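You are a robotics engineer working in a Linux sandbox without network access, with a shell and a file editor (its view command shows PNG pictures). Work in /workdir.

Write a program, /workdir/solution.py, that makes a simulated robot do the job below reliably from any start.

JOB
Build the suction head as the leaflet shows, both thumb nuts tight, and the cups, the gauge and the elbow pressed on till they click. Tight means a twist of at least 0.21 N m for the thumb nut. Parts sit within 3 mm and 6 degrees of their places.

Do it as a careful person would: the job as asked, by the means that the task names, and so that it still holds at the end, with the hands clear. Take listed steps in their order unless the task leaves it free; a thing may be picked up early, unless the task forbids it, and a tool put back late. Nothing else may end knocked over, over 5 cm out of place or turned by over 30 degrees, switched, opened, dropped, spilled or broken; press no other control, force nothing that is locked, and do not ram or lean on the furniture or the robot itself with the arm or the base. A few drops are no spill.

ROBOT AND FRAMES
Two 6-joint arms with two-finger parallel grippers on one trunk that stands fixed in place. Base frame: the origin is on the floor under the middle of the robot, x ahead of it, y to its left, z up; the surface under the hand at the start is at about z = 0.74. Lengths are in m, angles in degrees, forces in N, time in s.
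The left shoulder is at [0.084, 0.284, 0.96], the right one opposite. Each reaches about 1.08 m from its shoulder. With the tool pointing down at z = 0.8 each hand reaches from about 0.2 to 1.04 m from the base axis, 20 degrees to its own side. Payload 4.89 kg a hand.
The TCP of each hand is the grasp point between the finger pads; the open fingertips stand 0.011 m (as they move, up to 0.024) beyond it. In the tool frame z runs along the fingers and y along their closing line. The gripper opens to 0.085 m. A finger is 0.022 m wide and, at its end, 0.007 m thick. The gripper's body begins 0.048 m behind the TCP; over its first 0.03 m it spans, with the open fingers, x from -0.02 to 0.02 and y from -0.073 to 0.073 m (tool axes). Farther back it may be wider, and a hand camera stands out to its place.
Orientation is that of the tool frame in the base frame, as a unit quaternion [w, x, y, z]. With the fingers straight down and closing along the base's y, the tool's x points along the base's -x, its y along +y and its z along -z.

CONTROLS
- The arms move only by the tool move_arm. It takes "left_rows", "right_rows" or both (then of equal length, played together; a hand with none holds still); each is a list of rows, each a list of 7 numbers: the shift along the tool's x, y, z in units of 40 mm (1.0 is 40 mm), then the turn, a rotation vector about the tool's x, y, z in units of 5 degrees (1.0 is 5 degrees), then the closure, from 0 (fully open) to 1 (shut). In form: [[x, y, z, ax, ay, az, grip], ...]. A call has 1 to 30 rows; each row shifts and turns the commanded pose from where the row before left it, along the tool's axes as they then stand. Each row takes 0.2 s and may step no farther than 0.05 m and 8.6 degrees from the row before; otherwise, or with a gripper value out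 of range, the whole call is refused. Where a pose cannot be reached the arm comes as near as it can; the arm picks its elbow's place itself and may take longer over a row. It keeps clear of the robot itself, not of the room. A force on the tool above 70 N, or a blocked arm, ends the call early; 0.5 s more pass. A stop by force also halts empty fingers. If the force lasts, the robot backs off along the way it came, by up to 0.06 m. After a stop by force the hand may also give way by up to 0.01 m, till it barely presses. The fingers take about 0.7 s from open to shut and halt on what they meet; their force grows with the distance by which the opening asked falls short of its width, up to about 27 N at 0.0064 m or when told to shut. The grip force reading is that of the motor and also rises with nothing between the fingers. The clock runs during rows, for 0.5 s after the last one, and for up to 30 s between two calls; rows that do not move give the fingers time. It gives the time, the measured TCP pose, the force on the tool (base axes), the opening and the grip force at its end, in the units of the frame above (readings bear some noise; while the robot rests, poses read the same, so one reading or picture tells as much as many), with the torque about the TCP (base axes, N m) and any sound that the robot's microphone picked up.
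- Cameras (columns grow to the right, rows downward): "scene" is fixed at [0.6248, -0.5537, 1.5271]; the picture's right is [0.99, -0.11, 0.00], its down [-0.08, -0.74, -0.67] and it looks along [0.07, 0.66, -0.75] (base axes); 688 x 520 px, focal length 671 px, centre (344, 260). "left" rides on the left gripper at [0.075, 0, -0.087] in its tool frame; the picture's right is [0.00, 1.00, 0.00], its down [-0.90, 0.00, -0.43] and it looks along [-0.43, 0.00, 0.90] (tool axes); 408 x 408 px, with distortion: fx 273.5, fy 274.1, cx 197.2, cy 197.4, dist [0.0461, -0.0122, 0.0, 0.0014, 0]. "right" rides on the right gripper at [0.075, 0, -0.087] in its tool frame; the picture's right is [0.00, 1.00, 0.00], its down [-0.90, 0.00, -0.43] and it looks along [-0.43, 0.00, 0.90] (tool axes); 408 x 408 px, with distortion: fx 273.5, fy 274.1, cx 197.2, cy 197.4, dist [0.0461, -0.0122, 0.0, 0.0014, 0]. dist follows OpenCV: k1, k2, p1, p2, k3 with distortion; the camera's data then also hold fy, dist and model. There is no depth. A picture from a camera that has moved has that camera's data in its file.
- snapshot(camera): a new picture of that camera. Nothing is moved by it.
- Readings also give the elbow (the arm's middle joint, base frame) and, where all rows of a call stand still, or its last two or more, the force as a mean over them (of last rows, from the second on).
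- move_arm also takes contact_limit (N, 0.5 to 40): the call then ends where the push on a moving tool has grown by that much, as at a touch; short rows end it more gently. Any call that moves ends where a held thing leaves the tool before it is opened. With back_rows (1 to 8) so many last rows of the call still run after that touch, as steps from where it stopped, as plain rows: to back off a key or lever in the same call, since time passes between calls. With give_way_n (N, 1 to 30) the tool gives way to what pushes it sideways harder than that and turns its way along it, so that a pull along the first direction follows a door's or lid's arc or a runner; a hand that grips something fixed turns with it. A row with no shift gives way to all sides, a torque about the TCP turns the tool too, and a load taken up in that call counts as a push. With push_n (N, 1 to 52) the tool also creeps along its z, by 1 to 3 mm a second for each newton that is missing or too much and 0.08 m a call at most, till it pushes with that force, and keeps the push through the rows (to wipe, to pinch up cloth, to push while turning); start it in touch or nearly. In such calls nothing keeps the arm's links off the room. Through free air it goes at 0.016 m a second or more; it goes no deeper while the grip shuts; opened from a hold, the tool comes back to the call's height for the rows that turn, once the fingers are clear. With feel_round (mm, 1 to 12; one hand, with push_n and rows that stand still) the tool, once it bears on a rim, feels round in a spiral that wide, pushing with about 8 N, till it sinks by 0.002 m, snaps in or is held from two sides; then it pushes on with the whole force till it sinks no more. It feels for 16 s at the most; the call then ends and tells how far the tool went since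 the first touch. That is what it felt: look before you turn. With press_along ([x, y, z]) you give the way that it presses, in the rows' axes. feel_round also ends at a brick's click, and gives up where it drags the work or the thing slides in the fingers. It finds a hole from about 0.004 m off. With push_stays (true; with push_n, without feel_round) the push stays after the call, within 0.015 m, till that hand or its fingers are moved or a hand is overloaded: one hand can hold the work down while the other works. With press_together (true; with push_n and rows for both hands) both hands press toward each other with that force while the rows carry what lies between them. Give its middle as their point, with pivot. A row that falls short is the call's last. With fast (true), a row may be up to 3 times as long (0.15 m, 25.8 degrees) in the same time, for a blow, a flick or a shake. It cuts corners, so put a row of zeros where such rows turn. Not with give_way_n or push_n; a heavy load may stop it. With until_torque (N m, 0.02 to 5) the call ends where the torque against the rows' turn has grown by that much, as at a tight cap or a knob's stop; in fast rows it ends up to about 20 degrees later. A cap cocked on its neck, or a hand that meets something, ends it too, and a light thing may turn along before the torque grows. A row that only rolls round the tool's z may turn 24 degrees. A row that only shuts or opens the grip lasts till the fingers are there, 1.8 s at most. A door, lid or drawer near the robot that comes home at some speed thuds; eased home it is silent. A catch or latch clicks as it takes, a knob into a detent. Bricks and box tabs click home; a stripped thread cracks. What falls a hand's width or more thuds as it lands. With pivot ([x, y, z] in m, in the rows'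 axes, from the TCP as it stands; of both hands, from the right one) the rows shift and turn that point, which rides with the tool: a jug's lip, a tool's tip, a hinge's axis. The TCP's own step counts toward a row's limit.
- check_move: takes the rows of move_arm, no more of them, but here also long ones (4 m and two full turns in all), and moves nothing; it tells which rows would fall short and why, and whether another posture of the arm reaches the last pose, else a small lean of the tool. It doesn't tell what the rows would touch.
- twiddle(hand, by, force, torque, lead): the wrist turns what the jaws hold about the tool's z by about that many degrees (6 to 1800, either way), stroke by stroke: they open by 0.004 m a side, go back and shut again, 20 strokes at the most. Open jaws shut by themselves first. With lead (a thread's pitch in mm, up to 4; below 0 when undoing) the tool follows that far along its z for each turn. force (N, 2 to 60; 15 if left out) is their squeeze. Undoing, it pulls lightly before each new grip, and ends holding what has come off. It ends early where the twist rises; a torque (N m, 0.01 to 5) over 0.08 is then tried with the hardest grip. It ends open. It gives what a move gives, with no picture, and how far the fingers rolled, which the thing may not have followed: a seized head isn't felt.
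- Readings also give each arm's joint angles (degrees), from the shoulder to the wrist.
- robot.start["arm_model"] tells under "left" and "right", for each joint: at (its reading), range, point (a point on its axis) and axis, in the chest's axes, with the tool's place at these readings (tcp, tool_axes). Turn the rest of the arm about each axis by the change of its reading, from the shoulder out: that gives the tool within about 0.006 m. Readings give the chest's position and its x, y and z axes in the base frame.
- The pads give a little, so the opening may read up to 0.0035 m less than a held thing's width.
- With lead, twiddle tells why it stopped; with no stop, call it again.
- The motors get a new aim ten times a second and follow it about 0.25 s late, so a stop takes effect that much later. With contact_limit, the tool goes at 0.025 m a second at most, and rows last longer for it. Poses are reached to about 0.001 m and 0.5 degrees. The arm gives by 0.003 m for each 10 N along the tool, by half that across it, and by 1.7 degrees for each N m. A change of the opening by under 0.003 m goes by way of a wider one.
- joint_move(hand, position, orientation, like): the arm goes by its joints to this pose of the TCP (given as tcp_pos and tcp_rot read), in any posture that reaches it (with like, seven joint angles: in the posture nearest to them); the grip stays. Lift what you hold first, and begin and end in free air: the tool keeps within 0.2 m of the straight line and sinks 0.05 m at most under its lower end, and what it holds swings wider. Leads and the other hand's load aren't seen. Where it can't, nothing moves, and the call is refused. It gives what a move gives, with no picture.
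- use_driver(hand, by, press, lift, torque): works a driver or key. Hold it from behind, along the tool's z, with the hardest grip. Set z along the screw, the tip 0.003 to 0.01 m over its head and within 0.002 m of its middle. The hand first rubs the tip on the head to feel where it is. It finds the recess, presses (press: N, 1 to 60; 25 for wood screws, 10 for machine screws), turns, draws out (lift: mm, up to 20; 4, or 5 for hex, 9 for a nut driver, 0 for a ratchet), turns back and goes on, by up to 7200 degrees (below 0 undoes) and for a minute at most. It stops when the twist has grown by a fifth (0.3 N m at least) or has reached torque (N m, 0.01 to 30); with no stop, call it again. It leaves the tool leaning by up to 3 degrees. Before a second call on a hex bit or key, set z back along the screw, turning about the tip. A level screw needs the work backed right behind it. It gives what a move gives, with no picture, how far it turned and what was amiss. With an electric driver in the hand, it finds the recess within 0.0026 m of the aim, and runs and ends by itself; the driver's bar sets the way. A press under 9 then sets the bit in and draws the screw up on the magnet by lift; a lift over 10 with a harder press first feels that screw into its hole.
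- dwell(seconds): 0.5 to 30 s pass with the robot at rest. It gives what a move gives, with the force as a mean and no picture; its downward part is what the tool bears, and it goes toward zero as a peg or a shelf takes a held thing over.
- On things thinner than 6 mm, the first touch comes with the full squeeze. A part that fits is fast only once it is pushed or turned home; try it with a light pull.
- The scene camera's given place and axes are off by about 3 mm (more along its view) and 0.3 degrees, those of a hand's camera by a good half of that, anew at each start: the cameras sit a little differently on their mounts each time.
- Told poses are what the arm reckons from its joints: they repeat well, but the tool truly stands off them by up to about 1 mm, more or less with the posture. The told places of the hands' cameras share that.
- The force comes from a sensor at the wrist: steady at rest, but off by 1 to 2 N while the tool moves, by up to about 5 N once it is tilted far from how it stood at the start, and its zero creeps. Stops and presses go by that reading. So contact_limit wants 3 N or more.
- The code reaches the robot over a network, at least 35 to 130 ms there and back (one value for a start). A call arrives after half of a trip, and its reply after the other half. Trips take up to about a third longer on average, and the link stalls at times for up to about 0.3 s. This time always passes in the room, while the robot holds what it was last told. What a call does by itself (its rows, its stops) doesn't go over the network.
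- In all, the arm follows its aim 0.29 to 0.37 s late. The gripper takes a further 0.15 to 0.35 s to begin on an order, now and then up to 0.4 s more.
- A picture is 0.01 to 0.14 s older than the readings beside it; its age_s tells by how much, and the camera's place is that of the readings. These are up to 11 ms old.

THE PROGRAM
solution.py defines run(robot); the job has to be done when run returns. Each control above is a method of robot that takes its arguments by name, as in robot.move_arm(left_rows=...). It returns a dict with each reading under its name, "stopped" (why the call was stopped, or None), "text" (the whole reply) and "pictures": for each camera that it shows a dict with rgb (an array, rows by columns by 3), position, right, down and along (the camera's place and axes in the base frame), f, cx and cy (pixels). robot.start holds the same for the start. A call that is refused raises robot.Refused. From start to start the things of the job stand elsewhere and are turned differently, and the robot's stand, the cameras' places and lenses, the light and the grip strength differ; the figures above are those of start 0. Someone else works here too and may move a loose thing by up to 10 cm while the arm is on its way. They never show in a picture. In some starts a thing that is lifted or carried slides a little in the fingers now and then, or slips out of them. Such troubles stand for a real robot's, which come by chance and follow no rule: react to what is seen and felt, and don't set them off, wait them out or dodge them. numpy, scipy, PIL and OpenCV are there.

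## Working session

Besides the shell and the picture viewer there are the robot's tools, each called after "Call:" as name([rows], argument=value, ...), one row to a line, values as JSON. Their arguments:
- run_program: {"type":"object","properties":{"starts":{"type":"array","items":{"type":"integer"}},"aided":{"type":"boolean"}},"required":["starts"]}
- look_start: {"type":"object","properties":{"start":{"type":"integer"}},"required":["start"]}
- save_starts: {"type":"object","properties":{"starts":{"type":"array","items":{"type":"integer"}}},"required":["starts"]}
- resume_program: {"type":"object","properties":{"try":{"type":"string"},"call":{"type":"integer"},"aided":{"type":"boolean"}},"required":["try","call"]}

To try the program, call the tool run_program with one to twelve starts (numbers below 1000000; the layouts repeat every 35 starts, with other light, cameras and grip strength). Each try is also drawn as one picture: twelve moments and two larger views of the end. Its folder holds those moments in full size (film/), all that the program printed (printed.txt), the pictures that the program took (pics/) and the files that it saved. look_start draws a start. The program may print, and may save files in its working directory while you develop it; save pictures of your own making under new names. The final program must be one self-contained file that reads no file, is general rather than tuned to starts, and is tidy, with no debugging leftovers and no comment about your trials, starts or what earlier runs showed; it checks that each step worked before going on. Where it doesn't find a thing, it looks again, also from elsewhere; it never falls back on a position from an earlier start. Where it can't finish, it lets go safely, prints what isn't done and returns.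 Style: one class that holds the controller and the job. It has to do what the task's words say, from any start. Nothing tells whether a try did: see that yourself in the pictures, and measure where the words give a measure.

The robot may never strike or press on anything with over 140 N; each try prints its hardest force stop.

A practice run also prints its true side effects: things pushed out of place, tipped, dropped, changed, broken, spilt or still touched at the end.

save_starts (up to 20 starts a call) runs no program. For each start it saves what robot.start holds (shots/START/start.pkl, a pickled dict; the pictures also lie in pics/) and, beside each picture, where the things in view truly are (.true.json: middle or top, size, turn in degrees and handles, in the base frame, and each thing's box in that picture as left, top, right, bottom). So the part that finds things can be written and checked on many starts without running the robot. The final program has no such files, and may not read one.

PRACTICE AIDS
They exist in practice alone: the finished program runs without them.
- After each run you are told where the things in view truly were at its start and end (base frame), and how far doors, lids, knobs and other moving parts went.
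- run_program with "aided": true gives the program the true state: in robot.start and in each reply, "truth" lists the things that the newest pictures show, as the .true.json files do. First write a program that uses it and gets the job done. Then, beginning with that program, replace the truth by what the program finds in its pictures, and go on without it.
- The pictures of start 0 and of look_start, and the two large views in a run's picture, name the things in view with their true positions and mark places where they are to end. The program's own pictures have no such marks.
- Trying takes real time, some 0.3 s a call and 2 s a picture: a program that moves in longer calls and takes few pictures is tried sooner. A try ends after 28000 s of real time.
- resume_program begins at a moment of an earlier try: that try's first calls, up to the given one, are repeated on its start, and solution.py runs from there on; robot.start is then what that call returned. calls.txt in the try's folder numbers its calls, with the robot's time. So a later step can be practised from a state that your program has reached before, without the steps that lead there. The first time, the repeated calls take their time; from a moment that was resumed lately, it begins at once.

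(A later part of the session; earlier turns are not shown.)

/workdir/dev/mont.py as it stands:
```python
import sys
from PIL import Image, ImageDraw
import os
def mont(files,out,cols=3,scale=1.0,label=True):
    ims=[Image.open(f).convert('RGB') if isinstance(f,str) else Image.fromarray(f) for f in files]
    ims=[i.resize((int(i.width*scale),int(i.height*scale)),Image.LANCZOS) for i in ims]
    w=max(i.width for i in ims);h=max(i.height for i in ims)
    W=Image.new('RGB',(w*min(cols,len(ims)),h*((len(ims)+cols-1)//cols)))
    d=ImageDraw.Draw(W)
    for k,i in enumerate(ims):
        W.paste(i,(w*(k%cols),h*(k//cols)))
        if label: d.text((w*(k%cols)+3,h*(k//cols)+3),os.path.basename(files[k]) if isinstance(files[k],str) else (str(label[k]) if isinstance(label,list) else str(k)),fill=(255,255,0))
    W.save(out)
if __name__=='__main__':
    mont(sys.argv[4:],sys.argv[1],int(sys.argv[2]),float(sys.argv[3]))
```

```bash
cd /workdir; ls runs; cat runs/*_start0/log.txt
```

```text
003_start0
004_start0
005_start0
006_start30
007_start30
008_start0
008_start1
008_start14
008_start17
008_start2
008_start20
008_start21
008_start23
008_start3
008_start5
008_start8
008_start9
y
[[ 0.   0.   0.  -0.3 -0.2 -0.2 -0.2 -0.2 -0.2 -0.2 -0.2 -0.2 -0.4 -0.4 -0.4 -0.4 -0.4 -0.4 -0.4 -0.4 -0.4 -0.4]
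 [ 0.   0.   0.   0.9  0.9  0.9  0.9  0.9  1.8  1.6  1.7  1.7  2.6  2.6  2.6  2.6  1.6  1.6  1.6  1.6  1.6  0.7]
 [ 0.   0.   0.  -0.1 -0.1 -0.1 -0.1 -0.1 -0.1  0.1  0.1 -0.  -0.  -0.  -0.  -0.  -0.  -0.  -0.  -0.  -0.  -0. ]]
x
[[ 0.   0.   0.   1.1  1.   1.   1.1  1.   2.3  2.2  2.3  2.2  2.2  2.8  2.7  2.7  2.1  2.1  2.1  2.1  2.1  0.9]
 [ 0.  -0.   0.   0.1  0.1  0.1  0.1  0.1  0.3  0.3  0.3  0.3  0.3  0.3  0.3  0.3  0.3  0.3  0.3  0.3  0.3  0.2]
 [ 0.  -0.1  0.  -0.3 -0.3 -0.3 -0.3 -0.3 -0.2 -0.2 -0.2 -0.2 -0.2  0.2  0.3  0.3  0.   0.1  0.1  0.1  0.1  0.1]]
tilt
[[ 0.   0.   0.  -0.  -0.  -0.  -0.  -0.   0.1  0.3  0.3  0.3  0.3  0.3  0.3  0.3  0.3  0.1  0.1  0.1  0.1  0.1]
 [ 0.   0.   0.  -1.1 -1.1 -1.1 -1.1 -1.1 -1.6 -1.6 -1.6 -2.6 -2.6 -2.6 -2.6 -2.6 -2.6 -1.7 -1.7 -1.7 -1.7 -1.7]
 [ 0.   0.   0.  -0.3 -0.3 -0.4 -0.4 -0.3 -0.3 -0.2 -0.2  0.   0.   0.   0.   0.   0.  -0.1 -0.1 -0.1 -0.1 -0.1]]
pitch
[[ 0.   0.8  0.8  0.8  0.8  1.9  1.8  1.8  2.5  2.4  2.4  2.4  2.4  3.   2.9  2.9  2.9  2.   2.   2.   2.   2. ]
 [ 0.   1.   0.8  0.9  0.9  1.1  1.1  1.1  0.9  1.   1.   1.1  1.   1.1  1.1  1.1  1.1  1.   1.   1.   1.   1. ]
 [ 0.  -0.1 -0.  -0.  -0.  -0.  -0.1 -0.1  0.7  0.7  0.7  0.7  0.7  0.5  0.5  0.5  0.5  0.4  0.4  0.4  0.4  0.4]]
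```

```bash
cd /workdir && ls -la . src dev runs | head -100 && cat src/10_geometry.py
```

```text
.:
total 44
drwxr-xr-x  9 agent agent 4096 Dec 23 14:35 .
drwxr-xr-x 22 root  root  4096 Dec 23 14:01 ..
drwxr-xr-x  2 agent agent 4096 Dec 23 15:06 dev
drwxr-xr-x  2 agent agent 4096 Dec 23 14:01 pics
drwxr-xr-x 19 agent agent 4096 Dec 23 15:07 runs
drwxr-xr-x 37 agent agent 4096 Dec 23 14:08 shots
-rw-r--r--  1 agent agent 3275 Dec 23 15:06 solution.py
drwxr-xr-x  2 agent agent 4096 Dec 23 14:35 src
drwxr-xr-x  3 agent agent 4096 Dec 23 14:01 start0
drwxr-xr-x  2 agent agent 4096 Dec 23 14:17 v

dev:
total 60
drwxr-xr-x 2 agent agent 4096 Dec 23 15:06 .
drwxr-xr-x 9 agent agent 4096 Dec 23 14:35 ..
-rw-r--r-- 1 agent agent 2158 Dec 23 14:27 base.py
-rw-r--r-- 1 agent agent 1304 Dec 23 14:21 cam.py
-rw-r--r-- 1 agent agent  985 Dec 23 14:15 e1.py
-rw-r--r-- 1 agent agent 1537 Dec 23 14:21 e2.py
-rw-r--r-- 1 agent agent 2510 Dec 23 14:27 e3.py
-rw-r--r-- 1 agent agent 4823 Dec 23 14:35 e4.py
-rw-r--r-- 1 agent agent 5258 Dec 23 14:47 e5.py
-rw-r--r-- 1 agent agent 1117 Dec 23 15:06 e6.py
-rw-r--r-- 1 agent agent  844 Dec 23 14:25 grid.py
-rw-r--r-- 1 agent agent 1533 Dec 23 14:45 lib.py
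-rw-r--r-- 1 agent agent  822 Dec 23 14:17 mont.py

runs:
total 76
drwxr-xr-x 19 agent agent 4096 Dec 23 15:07 .
drwxr-xr-x  9 agent agent 4096 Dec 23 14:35 ..
drwxr-xr-x  4 agent agent 4096 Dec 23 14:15 003_start0
drwxr-xr-x  4 agent agent 4096 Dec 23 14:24 004_start0
drwxr-xr-x  4 agent agent 4096 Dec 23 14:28 005_start0
drwxr-xr-x  4 agent agent 4096 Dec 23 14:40 006_start30
drwxr-xr-x  4 agent agent 4096 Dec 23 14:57 007_start30
drwxr-xr-x  4 agent agent 4096 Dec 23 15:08 008_start0
drwxr-xr-x  4 agent agent 4096 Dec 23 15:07 008_start1
drwxr-xr-x  4 agent agent 4096 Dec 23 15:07 008_start14
drwxr-xr-x  4 agent agent 4096 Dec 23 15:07 008_start17
drwxr-xr-x  4 agent agent 4096 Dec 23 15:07 008_start2
drwxr-xr-x  4 agent agent 4096 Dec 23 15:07 008_start20
drwxr-xr-x  4 agent agent 4096 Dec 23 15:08 008_start21
drwxr-xr-x  4 agent agent 4096 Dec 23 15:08 008_start23
drwxr-xr-x  4 agent agent 4096 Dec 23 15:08 008_start3
drwxr-xr-x  4 agent agent 4096 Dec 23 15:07 008_start5
drwxr-xr-x  4 agent agent 4096 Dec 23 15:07 008_start8
drwxr-xr-x  4 agent agent 4096 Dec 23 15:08 008_start9

src:
total 24
drwxr-xr-x 2 agent agent 4096 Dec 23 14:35 .
drwxr-xr-x 9 agent agent 4096 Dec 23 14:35 ..
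-rw-r--r-- 1 agent agent 6919 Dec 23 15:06 10_geometry.py
-rw-r--r-- 1 agent agent 7685 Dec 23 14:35 20_vision.py
"""Builds the suction head of the leaflet with two arms and their cameras.

Every thing is known by its shape. It is found by colour, and its pose is then measured by
fitting the edges of that shape to pictures. A pose is a pair (position, rotation matrix).
"""
import itertools
from functools import lru_cache
from types import SimpleNamespace as Record

import cv2
import numpy as np
from scipy.spatial import ConvexHull
from scipy.spatial.transform import Rotation

MM = 0.001
X, Y, Z = EYE = np.eye(3)
FINGERS_DOWN = np.diag([-1.0, 1.0, -1.0])


# ---------------------------------------------------------------- poses

def unit(v):
    return v / np.maximum(np.linalg.norm(v, axis=-1, keepdims=True), 1e-12)


def length(v):
    return np.linalg.norm(v, axis=-1)


def turn(axis, degrees):
    return cv2.Rodrigues(unit(np.asarray(axis, float)) * np.radians(degrees))[0]


def turn_vector(rotation):
    return Rotation.from_matrix(rotation).as_rotvec(degrees=True)


def angle(a, b):
    return np.degrees(np.arccos(np.clip(unit(a) @ unit(b), -1, 1)))


def heading(v):
    return np.degrees(np.arctan2(v[1], v[0]))


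def wrap(degrees):
    return (degrees + 180) % 360 - 180


def turn_onto(a, b):
    """The least rotation that takes the direction a to b."""
    axis = np.cross(a, b)
    return turn(axis if length(axis) > 1e-9 else np.cross(a, X + 0.3 * Y), angle(a, b))


def chain(a, b):
    return a[0] + a[1] @ b[0], a[1] @ b[1]


def inverse(pose):
    return -pose[1].T @ pose[0], pose[1].T


def carry(pose, points):
    return np.asarray(points) @ pose[1].T + pose[0]


def shifted(pose, by):
    return pose[0] + by, pose[1]


# ---------------------------------------------------------------- shapes (sizes in mm)

def ring(radius, z, at=(0, 0), sides=32):
    a = np.arange(sides) * 2 * np.pi / sides
    return np.c_[at[0] + radius * np.cos(a), at[1] + radius * np.sin(a), np.full(sides, z)]


def cone(r0, z0, r1, z1, at=(0, 0), sides=32):
    return np.r_[ring(r0, z0, at, sides), ring(r1, z1, at, sides)]


def rod(radius, z0, z1, at=(0, 0), sides=32):
    return cone(radius, z0, radius, z1, at, sides)


def block(xs, ys, zs):
    return np.array(list(itertools.product(xs, ys, zs)), float)


def bore(radius, z, at=(0, 0), facing=1):
    return ring(radius, z, at, 20), facing * Z


def shape(bodies, bores=(), spacing=1.5):
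    """A union of convex bodies, with points along each line that can show as an edge."""
    edges, planes, cloud = [], [], []
    for corners in bodies:
        hull = ConvexHull(corners)
        planes.append(np.unique(hull.equations.round(6), axis=0) * [1, 1, 1, MM])
        for face, (ids, others) in enumerate(zip(hull.simplices, hull.neighbors)):
            for k, other in enumerate(others):
                n1, n2 = hull.equations[[face, other], :3]
                if other > face and n1 @ n2 < 0.9999:
                    a, b = corners[np.delete(ids, k)]
                    count = max(1, round(length(b - a) / spacing))
                    edges += [(a + (b - a) * (i + 0.5) / count, unit(b - a), n1, n2)
                              for i in range(count)]
            a, b, c = corners[ids]
            count = int(max(length(b - a), length(c - a)) / 3) + 1
            i, j = np.triu_indices(count + 1)
            cloud.append(a + (np.outer(i, b - a) + np.outer(count - j, c - a)) / count)
    for points, normal in bores:
        along = unit(np.roll(points, -1, 0) - np.roll(points, 1, 0))
        edges += [(p, t, normal, normal) for p, t in zip(points, along)]
    points, along, n1, n2 = np.array(edges).transpose(1, 0, 2)
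    cloud = np.concatenate(cloud)
    cloud = cloud[np.argsort(-length(cloud - cloud.mean(0)))]
    cloud = cloud[np.unique((cloud / (2 * spacing + 1)).round(), axis=0, return_index=True)[1]]
    return Record(bodies=[b * MM for b in bodies], planes=planes, cloud=cloud * MM,
                  corners=np.concatenate(bodies) * MM, points=points * MM, along=along,
                  n1=n1, n2=n2, crease=~np.isclose((n1 * n2).sum(1), 0.95, atol=0.0499))


STEM_HOLES = [(x, 22) for x in (-66, -22, 22, 66)]
POSTS = [(-116, 22), (116, 22)]
GAUGE_PORT, AIR_PORT = (-44, -22), (44, -22)
RACK_HOLES = [(x, y) for x in (-60, 0) for y in (-30, 30)]
SPARE_HOLES = [(65, -30), (65, 30)]

SHAPES = {
    "manifold": shape([block((-132, 132), (-42, 42), (0, 20))]
                      + [rod(6.5, 20, 49.5, at) for at in POSTS]
                      + [rod(4, 49.5, 69, at) for at in POSTS],
                      [bore(5.2, 20, at) for at in STEM_HOLES]
                      + [bore(4.15, 20, at) for at in (GAUGE_PORT, AIR_PORT)], 3),
    "rack": shape([block((-95, 95), (-60, 60), (0, 18))],
                  [bore(4.5, 18, at) for at in SPARE_HOLES]
                  + [bore(5.5, 18, at) for at in RACK_HOLES], 3),
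    "bar": shape([block((-128, 128), (-12, 12), (0, 6))],
                 [bore(4.5, 6, (x, 0)) for x, _ in STEM_HOLES + POSTS], 2.5),
    "stem": shape([np.r_[ring(4, 0), rod(5, 1, 12)], rod(8, 12, 18), rod(4, 18, 63),
                   np.r_[rod(3, 63, 73), ring(2, 74)]], [bore(1.3, 74)]),
    "sleeve": shape([rod(8, 0, 24)], [bore(4.4, 24), bore(4.4, 0, facing=-1)]),
    "nut": shape([rod(8, 0, 4), rod(13.7, 4, 15)], [bore(4.2, 15), bore(4.8, 0, facing=-1)]),
    "cup": shape([rod(7, 0, 9), cone(7, 9, 12.3, 12.5), cone(12.3, 12.5, 8.5, 16.8),
                  cone(8.5, 16.8, 14.1, 23.9)], [bore(4.4, 0, facing=-1)]),
    "gauge": shape([rod(4, 0.5, 12), rod(6.5, 12, 22),
                    np.r_[rod(20, 22.5, 38.7), ring(19.85, 39.2), ring(19.55, 39.6), ring(19, 40)]],
                   [bore(1.7, 40)]),
    "elbow": shape([rod(4, 0.5, 12), rod(7, 12, 17, sides=6), block((-7, 7), (-7, 7), (17, 35)),
                    rod(6.2, 7, 18.5, (26.5, 0))[:, ::-1], rod(6.5, 18.5, 21.3, (26.5, 0))[:, ::-1]]),
}


def fingertip(gap):
    """How far the fingertips stand beyond the TCP at this opening."""
    return np.sqrt(0.0572 ** 2 - (gap / 2 - 0.0055) ** 2) - 0.0330


def hand_blocks(gap):
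    """Fingers, links, body, camera and wrist as boxes in the tool frame: (low, high) in mm."""
    half, tip = gap / 2 / MM, fingertip(gap) / MM
    side = [((-11, half, tip - 38), (11, half + 7.5, tip)),
            ((-8, half + 7, tip - 38), (8, half + 14, tip - 6)),
            ((-14, half, tip - 58), (14, half + 32, tip - 37)),
            ((-20, 0, -95), (20, (half + 100) / 2, -46)),
            ((-20, 0, -95), (20, 72, -62))]
    other = [((a[0], -b[1], a[2]), (b[0], -a[1], b[2])) for a, b in side]
    middle = [((-31, -40, -100), (31, 40, -68)), ((-40, -40, -300), (40, 40, -93)),
              ((-57, -20, -120), (-30, 20, -78)), ((38, -18, -125), (97, 18, -82))]
    return np.array([side[0], other[0]] + side[1:] + other[1:] + middle, float)


@lru_cache(maxsize=None)
def hand_shape(gap_mm):
    return shape([block(*zip(*b)) for b in hand_blocks(gap_mm * MM)[:8]], spacing=20)
```

```bash
cd /workdir && cat src/20_vision.py && cat dev/lib.py && cat dev/base.py && cat dev/e6.py
```

```text
# ---------------------------------------------------------------- measuring in pictures

def make_view(picture):
    u, _, vt = np.linalg.svd(np.array([picture[k] for k in ("right", "down", "along")], float).T)
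    lens = np.array([[picture["f"], 0, picture["cx"]],
                     [0, picture.get("fy", picture["f"]), picture["cy"]], [0, 0, 1.0]])
    rgb = np.asarray(picture["rgb"], np.float32)
    return Record(rgb=rgb, eye=np.array(picture["position"], float), axes=u @ vt, lens=lens,
                  dist=np.array(picture.get("dist", np.zeros(5)), float),
                  free=np.ones(rgb.shape[:2], np.uint8), tool=None)


def project(view, points):
    local = (np.asarray(points) - view.eye) @ view.axes
    x, y = np.moveaxis(np.clip(local[..., :2] / np.maximum(local[..., 2:], 1e-3), -1.6, 1.6), -1, 0)
    k1, k2, p1, p2, k3 = view.dist
    r2 = x * x + y * y
    near = np.minimum(r2, 1.5)
    gain = 1 + near * (k1 + near * (k2 + near * k3))
    bent = np.stack([x * gain + 2 * p1 * x * y + p2 * (r2 + 2 * x * x),
                     y * gain + 2 * p2 * x * y + p1 * (r2 + 2 * y * y)], -1)
    return bent * view.lens.diagonal()[:2] + view.lens[:2, 2]


def rays(view, pixels):
    flat = cv2.undistortPoints(np.asarray(pixels, float).reshape(-1, 1, 2), view.lens, view.dist)
    return unit(np.c_[flat[:, 0], np.ones(len(flat))] @ view.axes.T)


def on_level(view, pixels, z):
    directions = rays(view, pixels)
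    return view.eye + directions * ((z - view.eye[2]) / np.minimum(directions[:, 2:], -1e-3))


def sample(image, pixels):
    pixels = np.asarray(pixels, np.float32)
    return cv2.remap(image, pixels[..., 0], pixels[..., 1], cv2.INTER_LINEAR,
                     borderMode=cv2.BORDER_REPLICATE)


def in_sight(view, pixels):
    height, width = view.free.shape
    u, v = np.moveaxis(np.round(pixels).astype(int), -1, 0)
    inside = (u > 2) & (v > 2) & (u < width - 3) & (v < height - 3)
    return inside & (view.free[v.clip(0, height - 1), u.clip(0, width - 1)] > 0)


def silhouette(view, model, pose, grow=0):
    mask = np.zeros(view.free.shape, np.uint8)
    for body in model.bodies:
        outline = cv2.convexHull((project(view, carry(pose, body)) * 16).astype(np.int32))
        cv2.fillConvexPoly(mask, outline, 1, cv2.LINE_8, 4)
    return cv2.dilate(mask, np.ones((2 * grow + 1,) * 2, np.uint8)) if grow else mask


def without(view, things, grow=2):
    """The view with these (shape, pose) pairs blanked out."""
    free = view.free.copy()
    for model, pose in things:
        free[silhouette(view, model, pose, grow) > 0] = 0
    return Record(**{**vars(view), "free": free})


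def visible_edges(view, model, pose):
    """Points of the shape that show as edges: in its frame, in the picture, and their normals."""
    to_eye = carry(inverse(pose), view.eye) - model.points
    front1, front2 = (to_eye * model.n1).sum(1) > 0, (to_eye * model.n2).sum(1) > 0
    ids = np.flatnonzero((front1 != front2) | (model.crease & front1))
    for planes in model.planes:
        outside = model.points[ids] @ planes[:, :3].T + planes[:, 3] + 0.04 * MM
        rate = to_eye[ids] @ planes[:, :3].T + 1e-12
        cut = -outside / rate
        enter, leave = np.where(rate < 0, cut, 0).max(1), np.where(rate > 0, cut, 1).min(1)
        ids = ids[enter >= leave]
    pixels = project(view, carry(pose, model.points[ids]))
    step = project(view, carry(pose, model.points[ids] + 0.1 * MM * model.along[ids])) - pixels
    seen = in_sight(view, pixels)
    return model.points[ids[seen]], pixels[seen], unit(step[seen, ::-1] * [1, -1])


def nearest_edges(view, pixels, normals, reach):
    """How far along each normal the picture has an edge (pixels), and how clear it is (0..1)."""
    steps = np.arange(-round(2 * reach) - 2, round(2 * reach) + 3) / 2
    line = pixels[:, None] + steps[:, None] * normals[:, None]
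    aside = normals[:, None, ::-1] * [1, -1]
    profile = sum(sample(view.rgb, line + k * aside) for k in (-0.8, 0, 0.8)) / 3
    slope = length(profile[:, 2:] - profile[:, :-2])
    before, here, after = slope[:, :-2], slope[:, 1:-1], slope[:, 2:]
    clear = here ** 2 / (here ** 2 + (4 + 0.06 * profile[:, 2:-2].mean(2)) ** 2)
    worth = clear * here ** 0.3 * np.exp(-(steps[2:-2] / reach) ** 2)
    worth[(here < before) | (here < after)] = 0
    best = np.arange(len(pixels)), worth.argmax(1)
    bend = np.minimum(before[best] - 2 * here[best] + after[best], -1e-6)
    offset = steps[2:-2][best[1]] + np.clip(0.25 * (before[best] - after[best]) / bend, -0.5, 0.5)
    return offset, clear[best] * (worth[best] > 0)


def edge_terms(view, model, pose, reach):
    """Each edge point: where it is, pixels across the edge for a metre's shift, miss, weight."""
    local, pixels, normals = visible_edges(view, model, pose)
    if len(local) < 4:
        return np.zeros((0, 3)), np.zeros((0, 3)), np.zeros(0), np.zeros(0)
    points = carry(pose, local)
    moved = project(view, points[:, None] + 1e-5 * EYE) - pixels[:, None]
    miss, clear = nearest_edges(view, pixels, normals, reach)
    weight = clear / (1 + (miss / (0.35 * reach)) ** 2) ** 1.5
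    return points, (moved * normals[:, None]).sum(2) / 1e-5, miss, weight


def freedoms(shifts=(), turns=()):
    return np.array([[*v, 0, 0, 0] for v in shifts] + [[0, 0, 0, *v] for v in turns], float).T


ANY_WAY = freedoms(EYE, EYE)
LEVEL = freedoms(EYE, [Z])
SLIDING = freedoms([X, Y], [Z])


def fit_pose(model, pose, views, ways=ANY_WAY, reaches=(6, 5, 4, 3, 2.5, 2, 1.5, 1.5)):
    """Moves the pose in the given ways till the shape's edges lie on those of the pictures."""
    size = length(np.ptp(model.corners, axis=0)) / 2
    damping = ways.T @ np.diag([1, 1, 1] + [size ** 2] * 3) @ ways * 5e5
    for reach in reaches:
        middle = carry(pose, model.corners.mean(0))
        points, gain, miss, weight = map(np.concatenate, zip(
            *(edge_terms(view, model, pose, reach) for view in views)))
        slopes = np.c_[gain, np.cross(points - middle, gain)] @ ways
        step = ways @ np.linalg.solve(slopes.T * weight @ slopes + damping, slopes.T @ (weight * miss))
        rotation = cv2.Rodrigues(step[3:])[0]
        pose = middle + step[:3] + rotation @ (pose[0] - middle), rotation @ pose[1]
    return pose


def support(model, pose, views):
    """The share of the shape's edges that the pictures show at this pose."""
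    weights = np.concatenate([edge_terms(view, model, pose, 3)[3] for view in views])
    return weights.sum() / (len(weights) + 5)


def fit_mount(model, pose, views):
    """Shift and turn of a hand camera (tool frame) with which all views of one thing agree."""
    mount = np.zeros(6)
    prior = np.diag([0] * 4 + [1 / 0.002 ** 2] * 3 + [1 / 0.003 ** 2] * 3) * 5
    for reach in (6, 5, 4, 3, 2.5, 2, 1.5, 1.5):
        normal, right = prior + 1e-3 * np.eye(10), -prior @ np.r_[np.zeros(4), mount]
        for view in (remounted(view, mount) for view in views):
            points, gain, miss, weight = edge_terms(view, model, pose, reach)
            slopes = np.c_[gain, np.cross(points - pose[0], gain)[:, 2], -gain @ view.tool[1],
                           -np.cross(points - view.eye, gain) @ view.tool[1]]
            normal = normal + slopes.T * weight @ slopes
            right = right + slopes.T @ (weight * miss)
        step = np.linalg.solve(normal, right)
        pose = pose[0] + step[:3], turn(Z, np.degrees(step[3])) @ pose[1]
        mount += step[4:]
    return mount, pose


def remounted(view, mount):
    axes = view.tool[1]
    return Record(**{**vars(view), "eye": view.eye + axes @ mount[:3],
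                     "axes": cv2.Rodrigues(axes @ mount[3:])[0] @ view.axes})

import sys, glob, pickle, time
sys.path.insert(0,'/workdir/dev')
from mont import mont
for _f in sorted(glob.glob('/workdir/src/*.py')): 
    pass
exec(compile(''.join(open(f).read() for f in sorted(glob.glob('/workdir/src/*.py'))),'allsrc','exec'))
np.set_printoptions(precision=4,suppress=True,linewidth=160)
def rdpose(rd,h):
    q=rd[h+'_tcp_rot']; return np.array(rd[h+'_tcp_pos'],float),Rotation.from_quat([q[1],q[2],q[3],q[0]]).as_matrix()
NOM=(np.array([0.075,0,-0.0873]),np.array([[0,1,0],[-0.9024,0,-0.4309],[-0.4309,0,0.9024]]).T)
def shotview(s):
    v=make_view(s['pic'])
    if s['cam']!='scene':
        v.tool=rdpose(s['rd'],s['cam']); v.gap=s['rd'][s['cam']+'_finger_gap']
        v.eye,v.axes=chain(v.tool,NOM)
        v=without(v,[(hand_shape(round(v.gap/MM)),v.tool)],3)
    return v
def overlay(v,items,size=400,half=None,gamma=1.0,centre=None):
    """zoomed crop round first item with edges drawn"""
    px=project(v,carry(items[0][1],items[0][0].corners)); c=(px.min(0)+px.max(0))/2 if centre is None else centre
    half=half or np.ptp(px,axis=0).max()/2+10
    k=size/(2*half); M=np.array([[k,0,size/2-k*c[0]],[0,k,size/2-k*c[1]]])
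    im=255*(v.rgb/255)**gamma
    im=np.ascontiguousarray(cv2.warpAffine(im,M,(size,size),flags=cv2.INTER_CUBIC).clip(0,255).astype(np.uint8))
    for (m,p),col in zip(items,itertools.cycle([(255,0,255),(255,255,0),(0,255,255)])):
        for q in visible_edges(v,m,p)[1]:
            cv2.circle(im,tuple(((q*k+M[:,2])*16).astype(int)),12,col,-1,cv2.LINE_AA,4)
    return im
import numpy as np, pickle, time
from scipy.spatial.transform import Rotation as Rot
def down(yaw=0.0):
    """fingers down; yaw 0: tool x along -x of base"""
    return Rot.from_euler('z', yaw, degrees=True).as_matrix() @ np.diag([-1., 1., -1.])
def rot(axis, deg):
    a=np.array(axis,float); return Rot.from_rotvec(a/np.linalg.norm(a)*np.radians(deg)).as_matrix()
CAM_P=np.array([0.075,0,-0.087]); CAM_A=np.array([-0.431,0,0.902])
class B:
    def __init__(s, robot):
        s.r=robot; s.last=robot.start; s.grip={'left':0.,'right':0.}; s.shots=[]
    def pose(s,h):
        q=s.last[h+'_tcp_rot']
        return np.array(s.last[h+'_tcp_pos'],float), Rot.from_quat([q[1],q[2],q[3],q[0]]).as_matrix()
    def rows(s,h,p1,R1,step=0.045,turn=8.0,frm=None):
        p0,R0=frm or s.pose(h)
        if R1 is None: R1=R0
        p1=np.array(p1,float)
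        rv=Rot.from_matrix(R0.T@R1).as_rotvec()
        n=max(1,int(np.ceil(max(np.linalg.norm(p1-p0)/step,np.degrees(np.linalg.norm(rv))/turn))))
        out=[]
        for i in range(n):
            Ri=R0@Rot.from_rotvec(rv*i/n).as_matrix()
            out.append([*(Ri.T@(p1-p0)/n/0.04).tolist(),*(np.degrees(rv)/n/5).tolist(),s.grip[h]])
        return out
    def play(s,h,rows,**k):
        for i in range(0,len(rows),30):
            s.last=s.r.move_arm(**{h+'_rows':rows[i:i+30]},**k)
            if s.last['stopped']:
                print('STOP',s.last['stopped']); break
        return s.last
    def go(s,h,p,R=None,step=0.045,turn=8.0,**k):
        s.play(h,s.rows(h,p,R,step,turn),**k)
        e=np.linalg.norm(s.pose(h)[0]-p)
        if e>0.002 and not k: print('short',h,round(e,4),p)
        return s.last
    def setgrip(s,h,g):
        s.grip[h]=g
        return s.play(h,[[0,0,0,0,0,0,g]])
    def snap(s,c,tag=''):
        r=s.r.snapshot(camera=c)
        s.shots.append(dict(tag=tag,cam=c,pic=r['pictures'][c],rd={k:v for k,v in s.last.items() if k!='pictures'},truth=r.get('truth')))
        return r
    def aim(s,h,target,R,dist):
        p=np.array(target)-R@(CAM_P+CAM_A*dist)
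        return s.go(h,p,R)
    def save(s,name='shots.pkl'):
        pickle.dump(s.shots,open(name,'wb'))
def run(robot):
    b=B(robot)
    for x,ys in ((0.56,(0.1,0.3,0.5)),(0.80,(0.5,0.3,0.1))):
        for y in ys:
            rows={h:b.rows(h,[x,yy,0.99],down(0)) for h,yy in (('left',y),('right',y-0.6))}
            n=max(map(len,rows.values()))+2
            b.last=robot.move_arm(**{h+'_rows':r+[[0]*7]*(n-len(r)) for h,r in rows.items()})
            if b.last['stopped']: print(b.last['stopped'])
            b.snap('left','survey'); b.snap('right','survey')
    b.save()
    if abs(robot.start['left_tcp_pos'][0]-0.6812)<0.001:
        f=open('log.txt','w'); h='left'
        b.go(h,[0.78,0.1,0.88],down(0)); b.play(h,[[0]*7]*3)
        for name,row in (('y',[0,.2/40,0,0,0,0,0]),('x',[.2/40,0,0,0,0,0,0]),('tilt',[0,-.2/40,0,np.degrees(.2/242)/5,0,0,0]),('pitch',[.2/40,0,0,0,np.degrees(.2/242)/5,0,0])):
            p0,R=b.pose(h); out=[]
            for sg in [1]*14+[-1]*8:
                b.play(h,[[sg*v for v in row]]); out.append(R.T@(b.pose(h)[0]-p0)*1000)
            print(name,file=f); print(np.array2string(np.array(out).T.round(1),max_line_width=200,suppress_small=True),file=f)
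        f.close()
```

```bash
cd /workdir && cat dev/mont.py && python -c "
exec(open('/workdir/dev/lib.py').read())
S=pickle.load(open('runs/008_start3/shots.pkl','rb'))
print(S[0]['rd'].keys()); print(S[0]['rd']['text']); print(S[0]['pic'].keys())
order=sorted(range(12),key=lambda i:(-round(S[i]['pic']['position'][0],1),-S[i]['pic']['position'][1]))
ims=[S[i]['pic']['rgb'] for i in order]
im=np.vstack([np.hstack(ims[:6]),np.hstack(ims[6:])])
cv2.imwrite('v/s3.png',cv2.resize(im[...,::-1],None,fx=0.8,fy=0.8,interpolation=cv2.INTER_AREA))
"; cat shots/3/pics/000_scene.true.json | head -c 1500
```

```text
import sys
from PIL import Image, ImageDraw
import os
def mont(files,out,cols=3,scale=1.0,label=True):
    ims=[Image.open(f).convert('RGB') if isinstance(f,str) else Image.fromarray(f) for f in files]
    ims=[i.resize((int(i.width*scale),int(i.height*scale)),Image.LANCZOS) for i in ims]
    w=max(i.width for i in ims);h=max(i.height for i in ims)
    W=Image.new('RGB',(w*min(cols,len(ims)),h*((len(ims)+cols-1)//cols)))
    d=ImageDraw.Draw(W)
    for k,i in enumerate(ims):
        W.paste(i,(w*(k%cols),h*(k//cols)))
        if label: d.text((w*(k%cols)+3,h*(k//cols)+3),os.path.basename(files[k]) if isinstance(files[k],str) else (str(label[k]) if isinstance(label,list) else str(k)),fill=(255,255,0))
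    W.save(out)
if __name__=='__main__':
    mont(sys.argv[4:],sys.argv[1],int(sys.argv[2]),float(sys.argv[3]))
dict_keys(['stopped', 'text', 't', 'left_tcp_pos', 'left_tcp_rot', 'left_wrist_force', 'left_mean force', 'left_moment', 'left_finger_gap', 'left_finger_force', 'left_joint angles', 'left_elbow', 'right_tcp_pos', 'right_tcp_rot', 'right_wrist_force', 'right_mean force', 'right_moment', 'right_finger_gap', 'right_finger_force', 'right_joint angles', 'right_elbow', "left joints allow a turn about the tool's z of", "right joints allow a turn about the tool's z of", 'chest position', 'chest axes', 'truth'])
t: 3.0
left_tcp_pos: [0.5599, 0.0996, 0.9904]
left_tcp_rot: [0.0, 0.0, 1.0, 0.001]
left_wrist_force: [0.1, 0.3, 0.2]
left_mean force: [-0.09, 0.37, 0.18]
left_moment: [-0.04, 0.02, 0.01]
left_finger_gap: 0.0851
left_finger_force: 0.0
left_joint angles: [19.7, 15.2, 0.0, 95.4, 110.6, 90.1, 19.7]
left_elbow: [0.162, 0.3761, 1.3702]
right_tcp_pos: [0.5602, -0.4999, 0.9903]
right_tcp_rot: [0.0, 0.0, 1.0, 0.001]
right_wrist_force: [-0.2, 0.1, 0.1]
right_mean force: [0.29, -0.61, -0.12]
right_moment: [-0.04, -0.03, 0.01]
right_finger_gap: 0.0851
right_finger_force: 0.0
right_joint angles: [-24.4, 3.7, 0.0, 109.1, 112.7, 89.9, -24.4]
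right_elbow: [0.0879, -0.4252, 1.384]
left joints allow a turn about the tool's z of: [190.0, -150.0]
right joints allow a turn about the tool's z of: [200.0, -150.0]
chest position: [-0.0, 0.0, 0.9598]
chest axes: [[1.0, 0.0, 0.0], [0.0, 1.0, 0.0], [0.0, 0.0, 1.0]]
dict_keys(['position', 'right', 'down', 'along', 'f', 'cx', 'cy', 'fy', 'dist', 'model', 'age_s', 'rgb'])
{"time_s": 0.0, "things": [{"name": "vacuum manifold", "centre": [0.711, 0.112, 0.774], "size": [0.264, 0.084, 0.069], "yaw": 10.0, "tilt": 0, "foot_top_z": [0.74, 0.809], "box": [213, 301, 391, 397]}, {"name": "brass stem", "centre": [0.657, 0.308, 0.783], "size": [0.016, 0.016, 0.074], "yaw": -62.0, "tilt": 0, "foot_top_z": [0.746, 0.82], "box": [224, 396, 237, 438]}, {"name": "nylon sleeve", "centre": [0.955, -0.292, 0.752], "size": [0.016, 0.016, 0.024], "yaw": -145.0, "tilt": 0, "foot_top_z": [0.74, 0.763]}, {"name": "brass stem", "centre": [0.685, 0.255, 0.783], "size": [0.016, 0.016, 0.074], "yaw": -62.0, "tilt": 0, "foot_top_z": [0.746, 0.82], "box": [238, 365, 251, 405]}, {"name": "nylon sleeve", "centre": [0.689, -0.282, 0.76], "size": [0.016, 0.016, 0.024], "yaw": -179.0, "tilt": 0, "foot_top_z": [0.748, 0.771], "box": [440, 238, 450, 253]}, {"name": "brass stem", "centre": [0.71, 0.336, 0.783], "size": [0.016, 0.016, 0.074], "yaw": -62.0, "tilt": 0, "foot_top_z": [0.746, 0.82], "box": [177, 390, 192, 432]}, {"name": "nylon sleeve", "centre": [0.933, -0.156, 0.752], "size": [0.016, 0.016, 0.024], "yaw": 15.0, "tilt": 0, "foot_top_z": [0.74, 0.763], "box": [300, 229, 309, 244]}, {"name": "brass stem", "centre": [0.738, 0.283, 0.783], "size": [0.016, 0.016, 0.074], "yaw": -62.0, "tilt": 0, "foot_top_z": [0.746, 0.82], "box": [195, 360, 208, 400]}, {"name": "nylon sleeve", "centre": [0.885, 0.177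, 0.752], "size": [0.016, 0.016, 0.024], "yaw": 156.0, "tilt": 0, "foot_t
```

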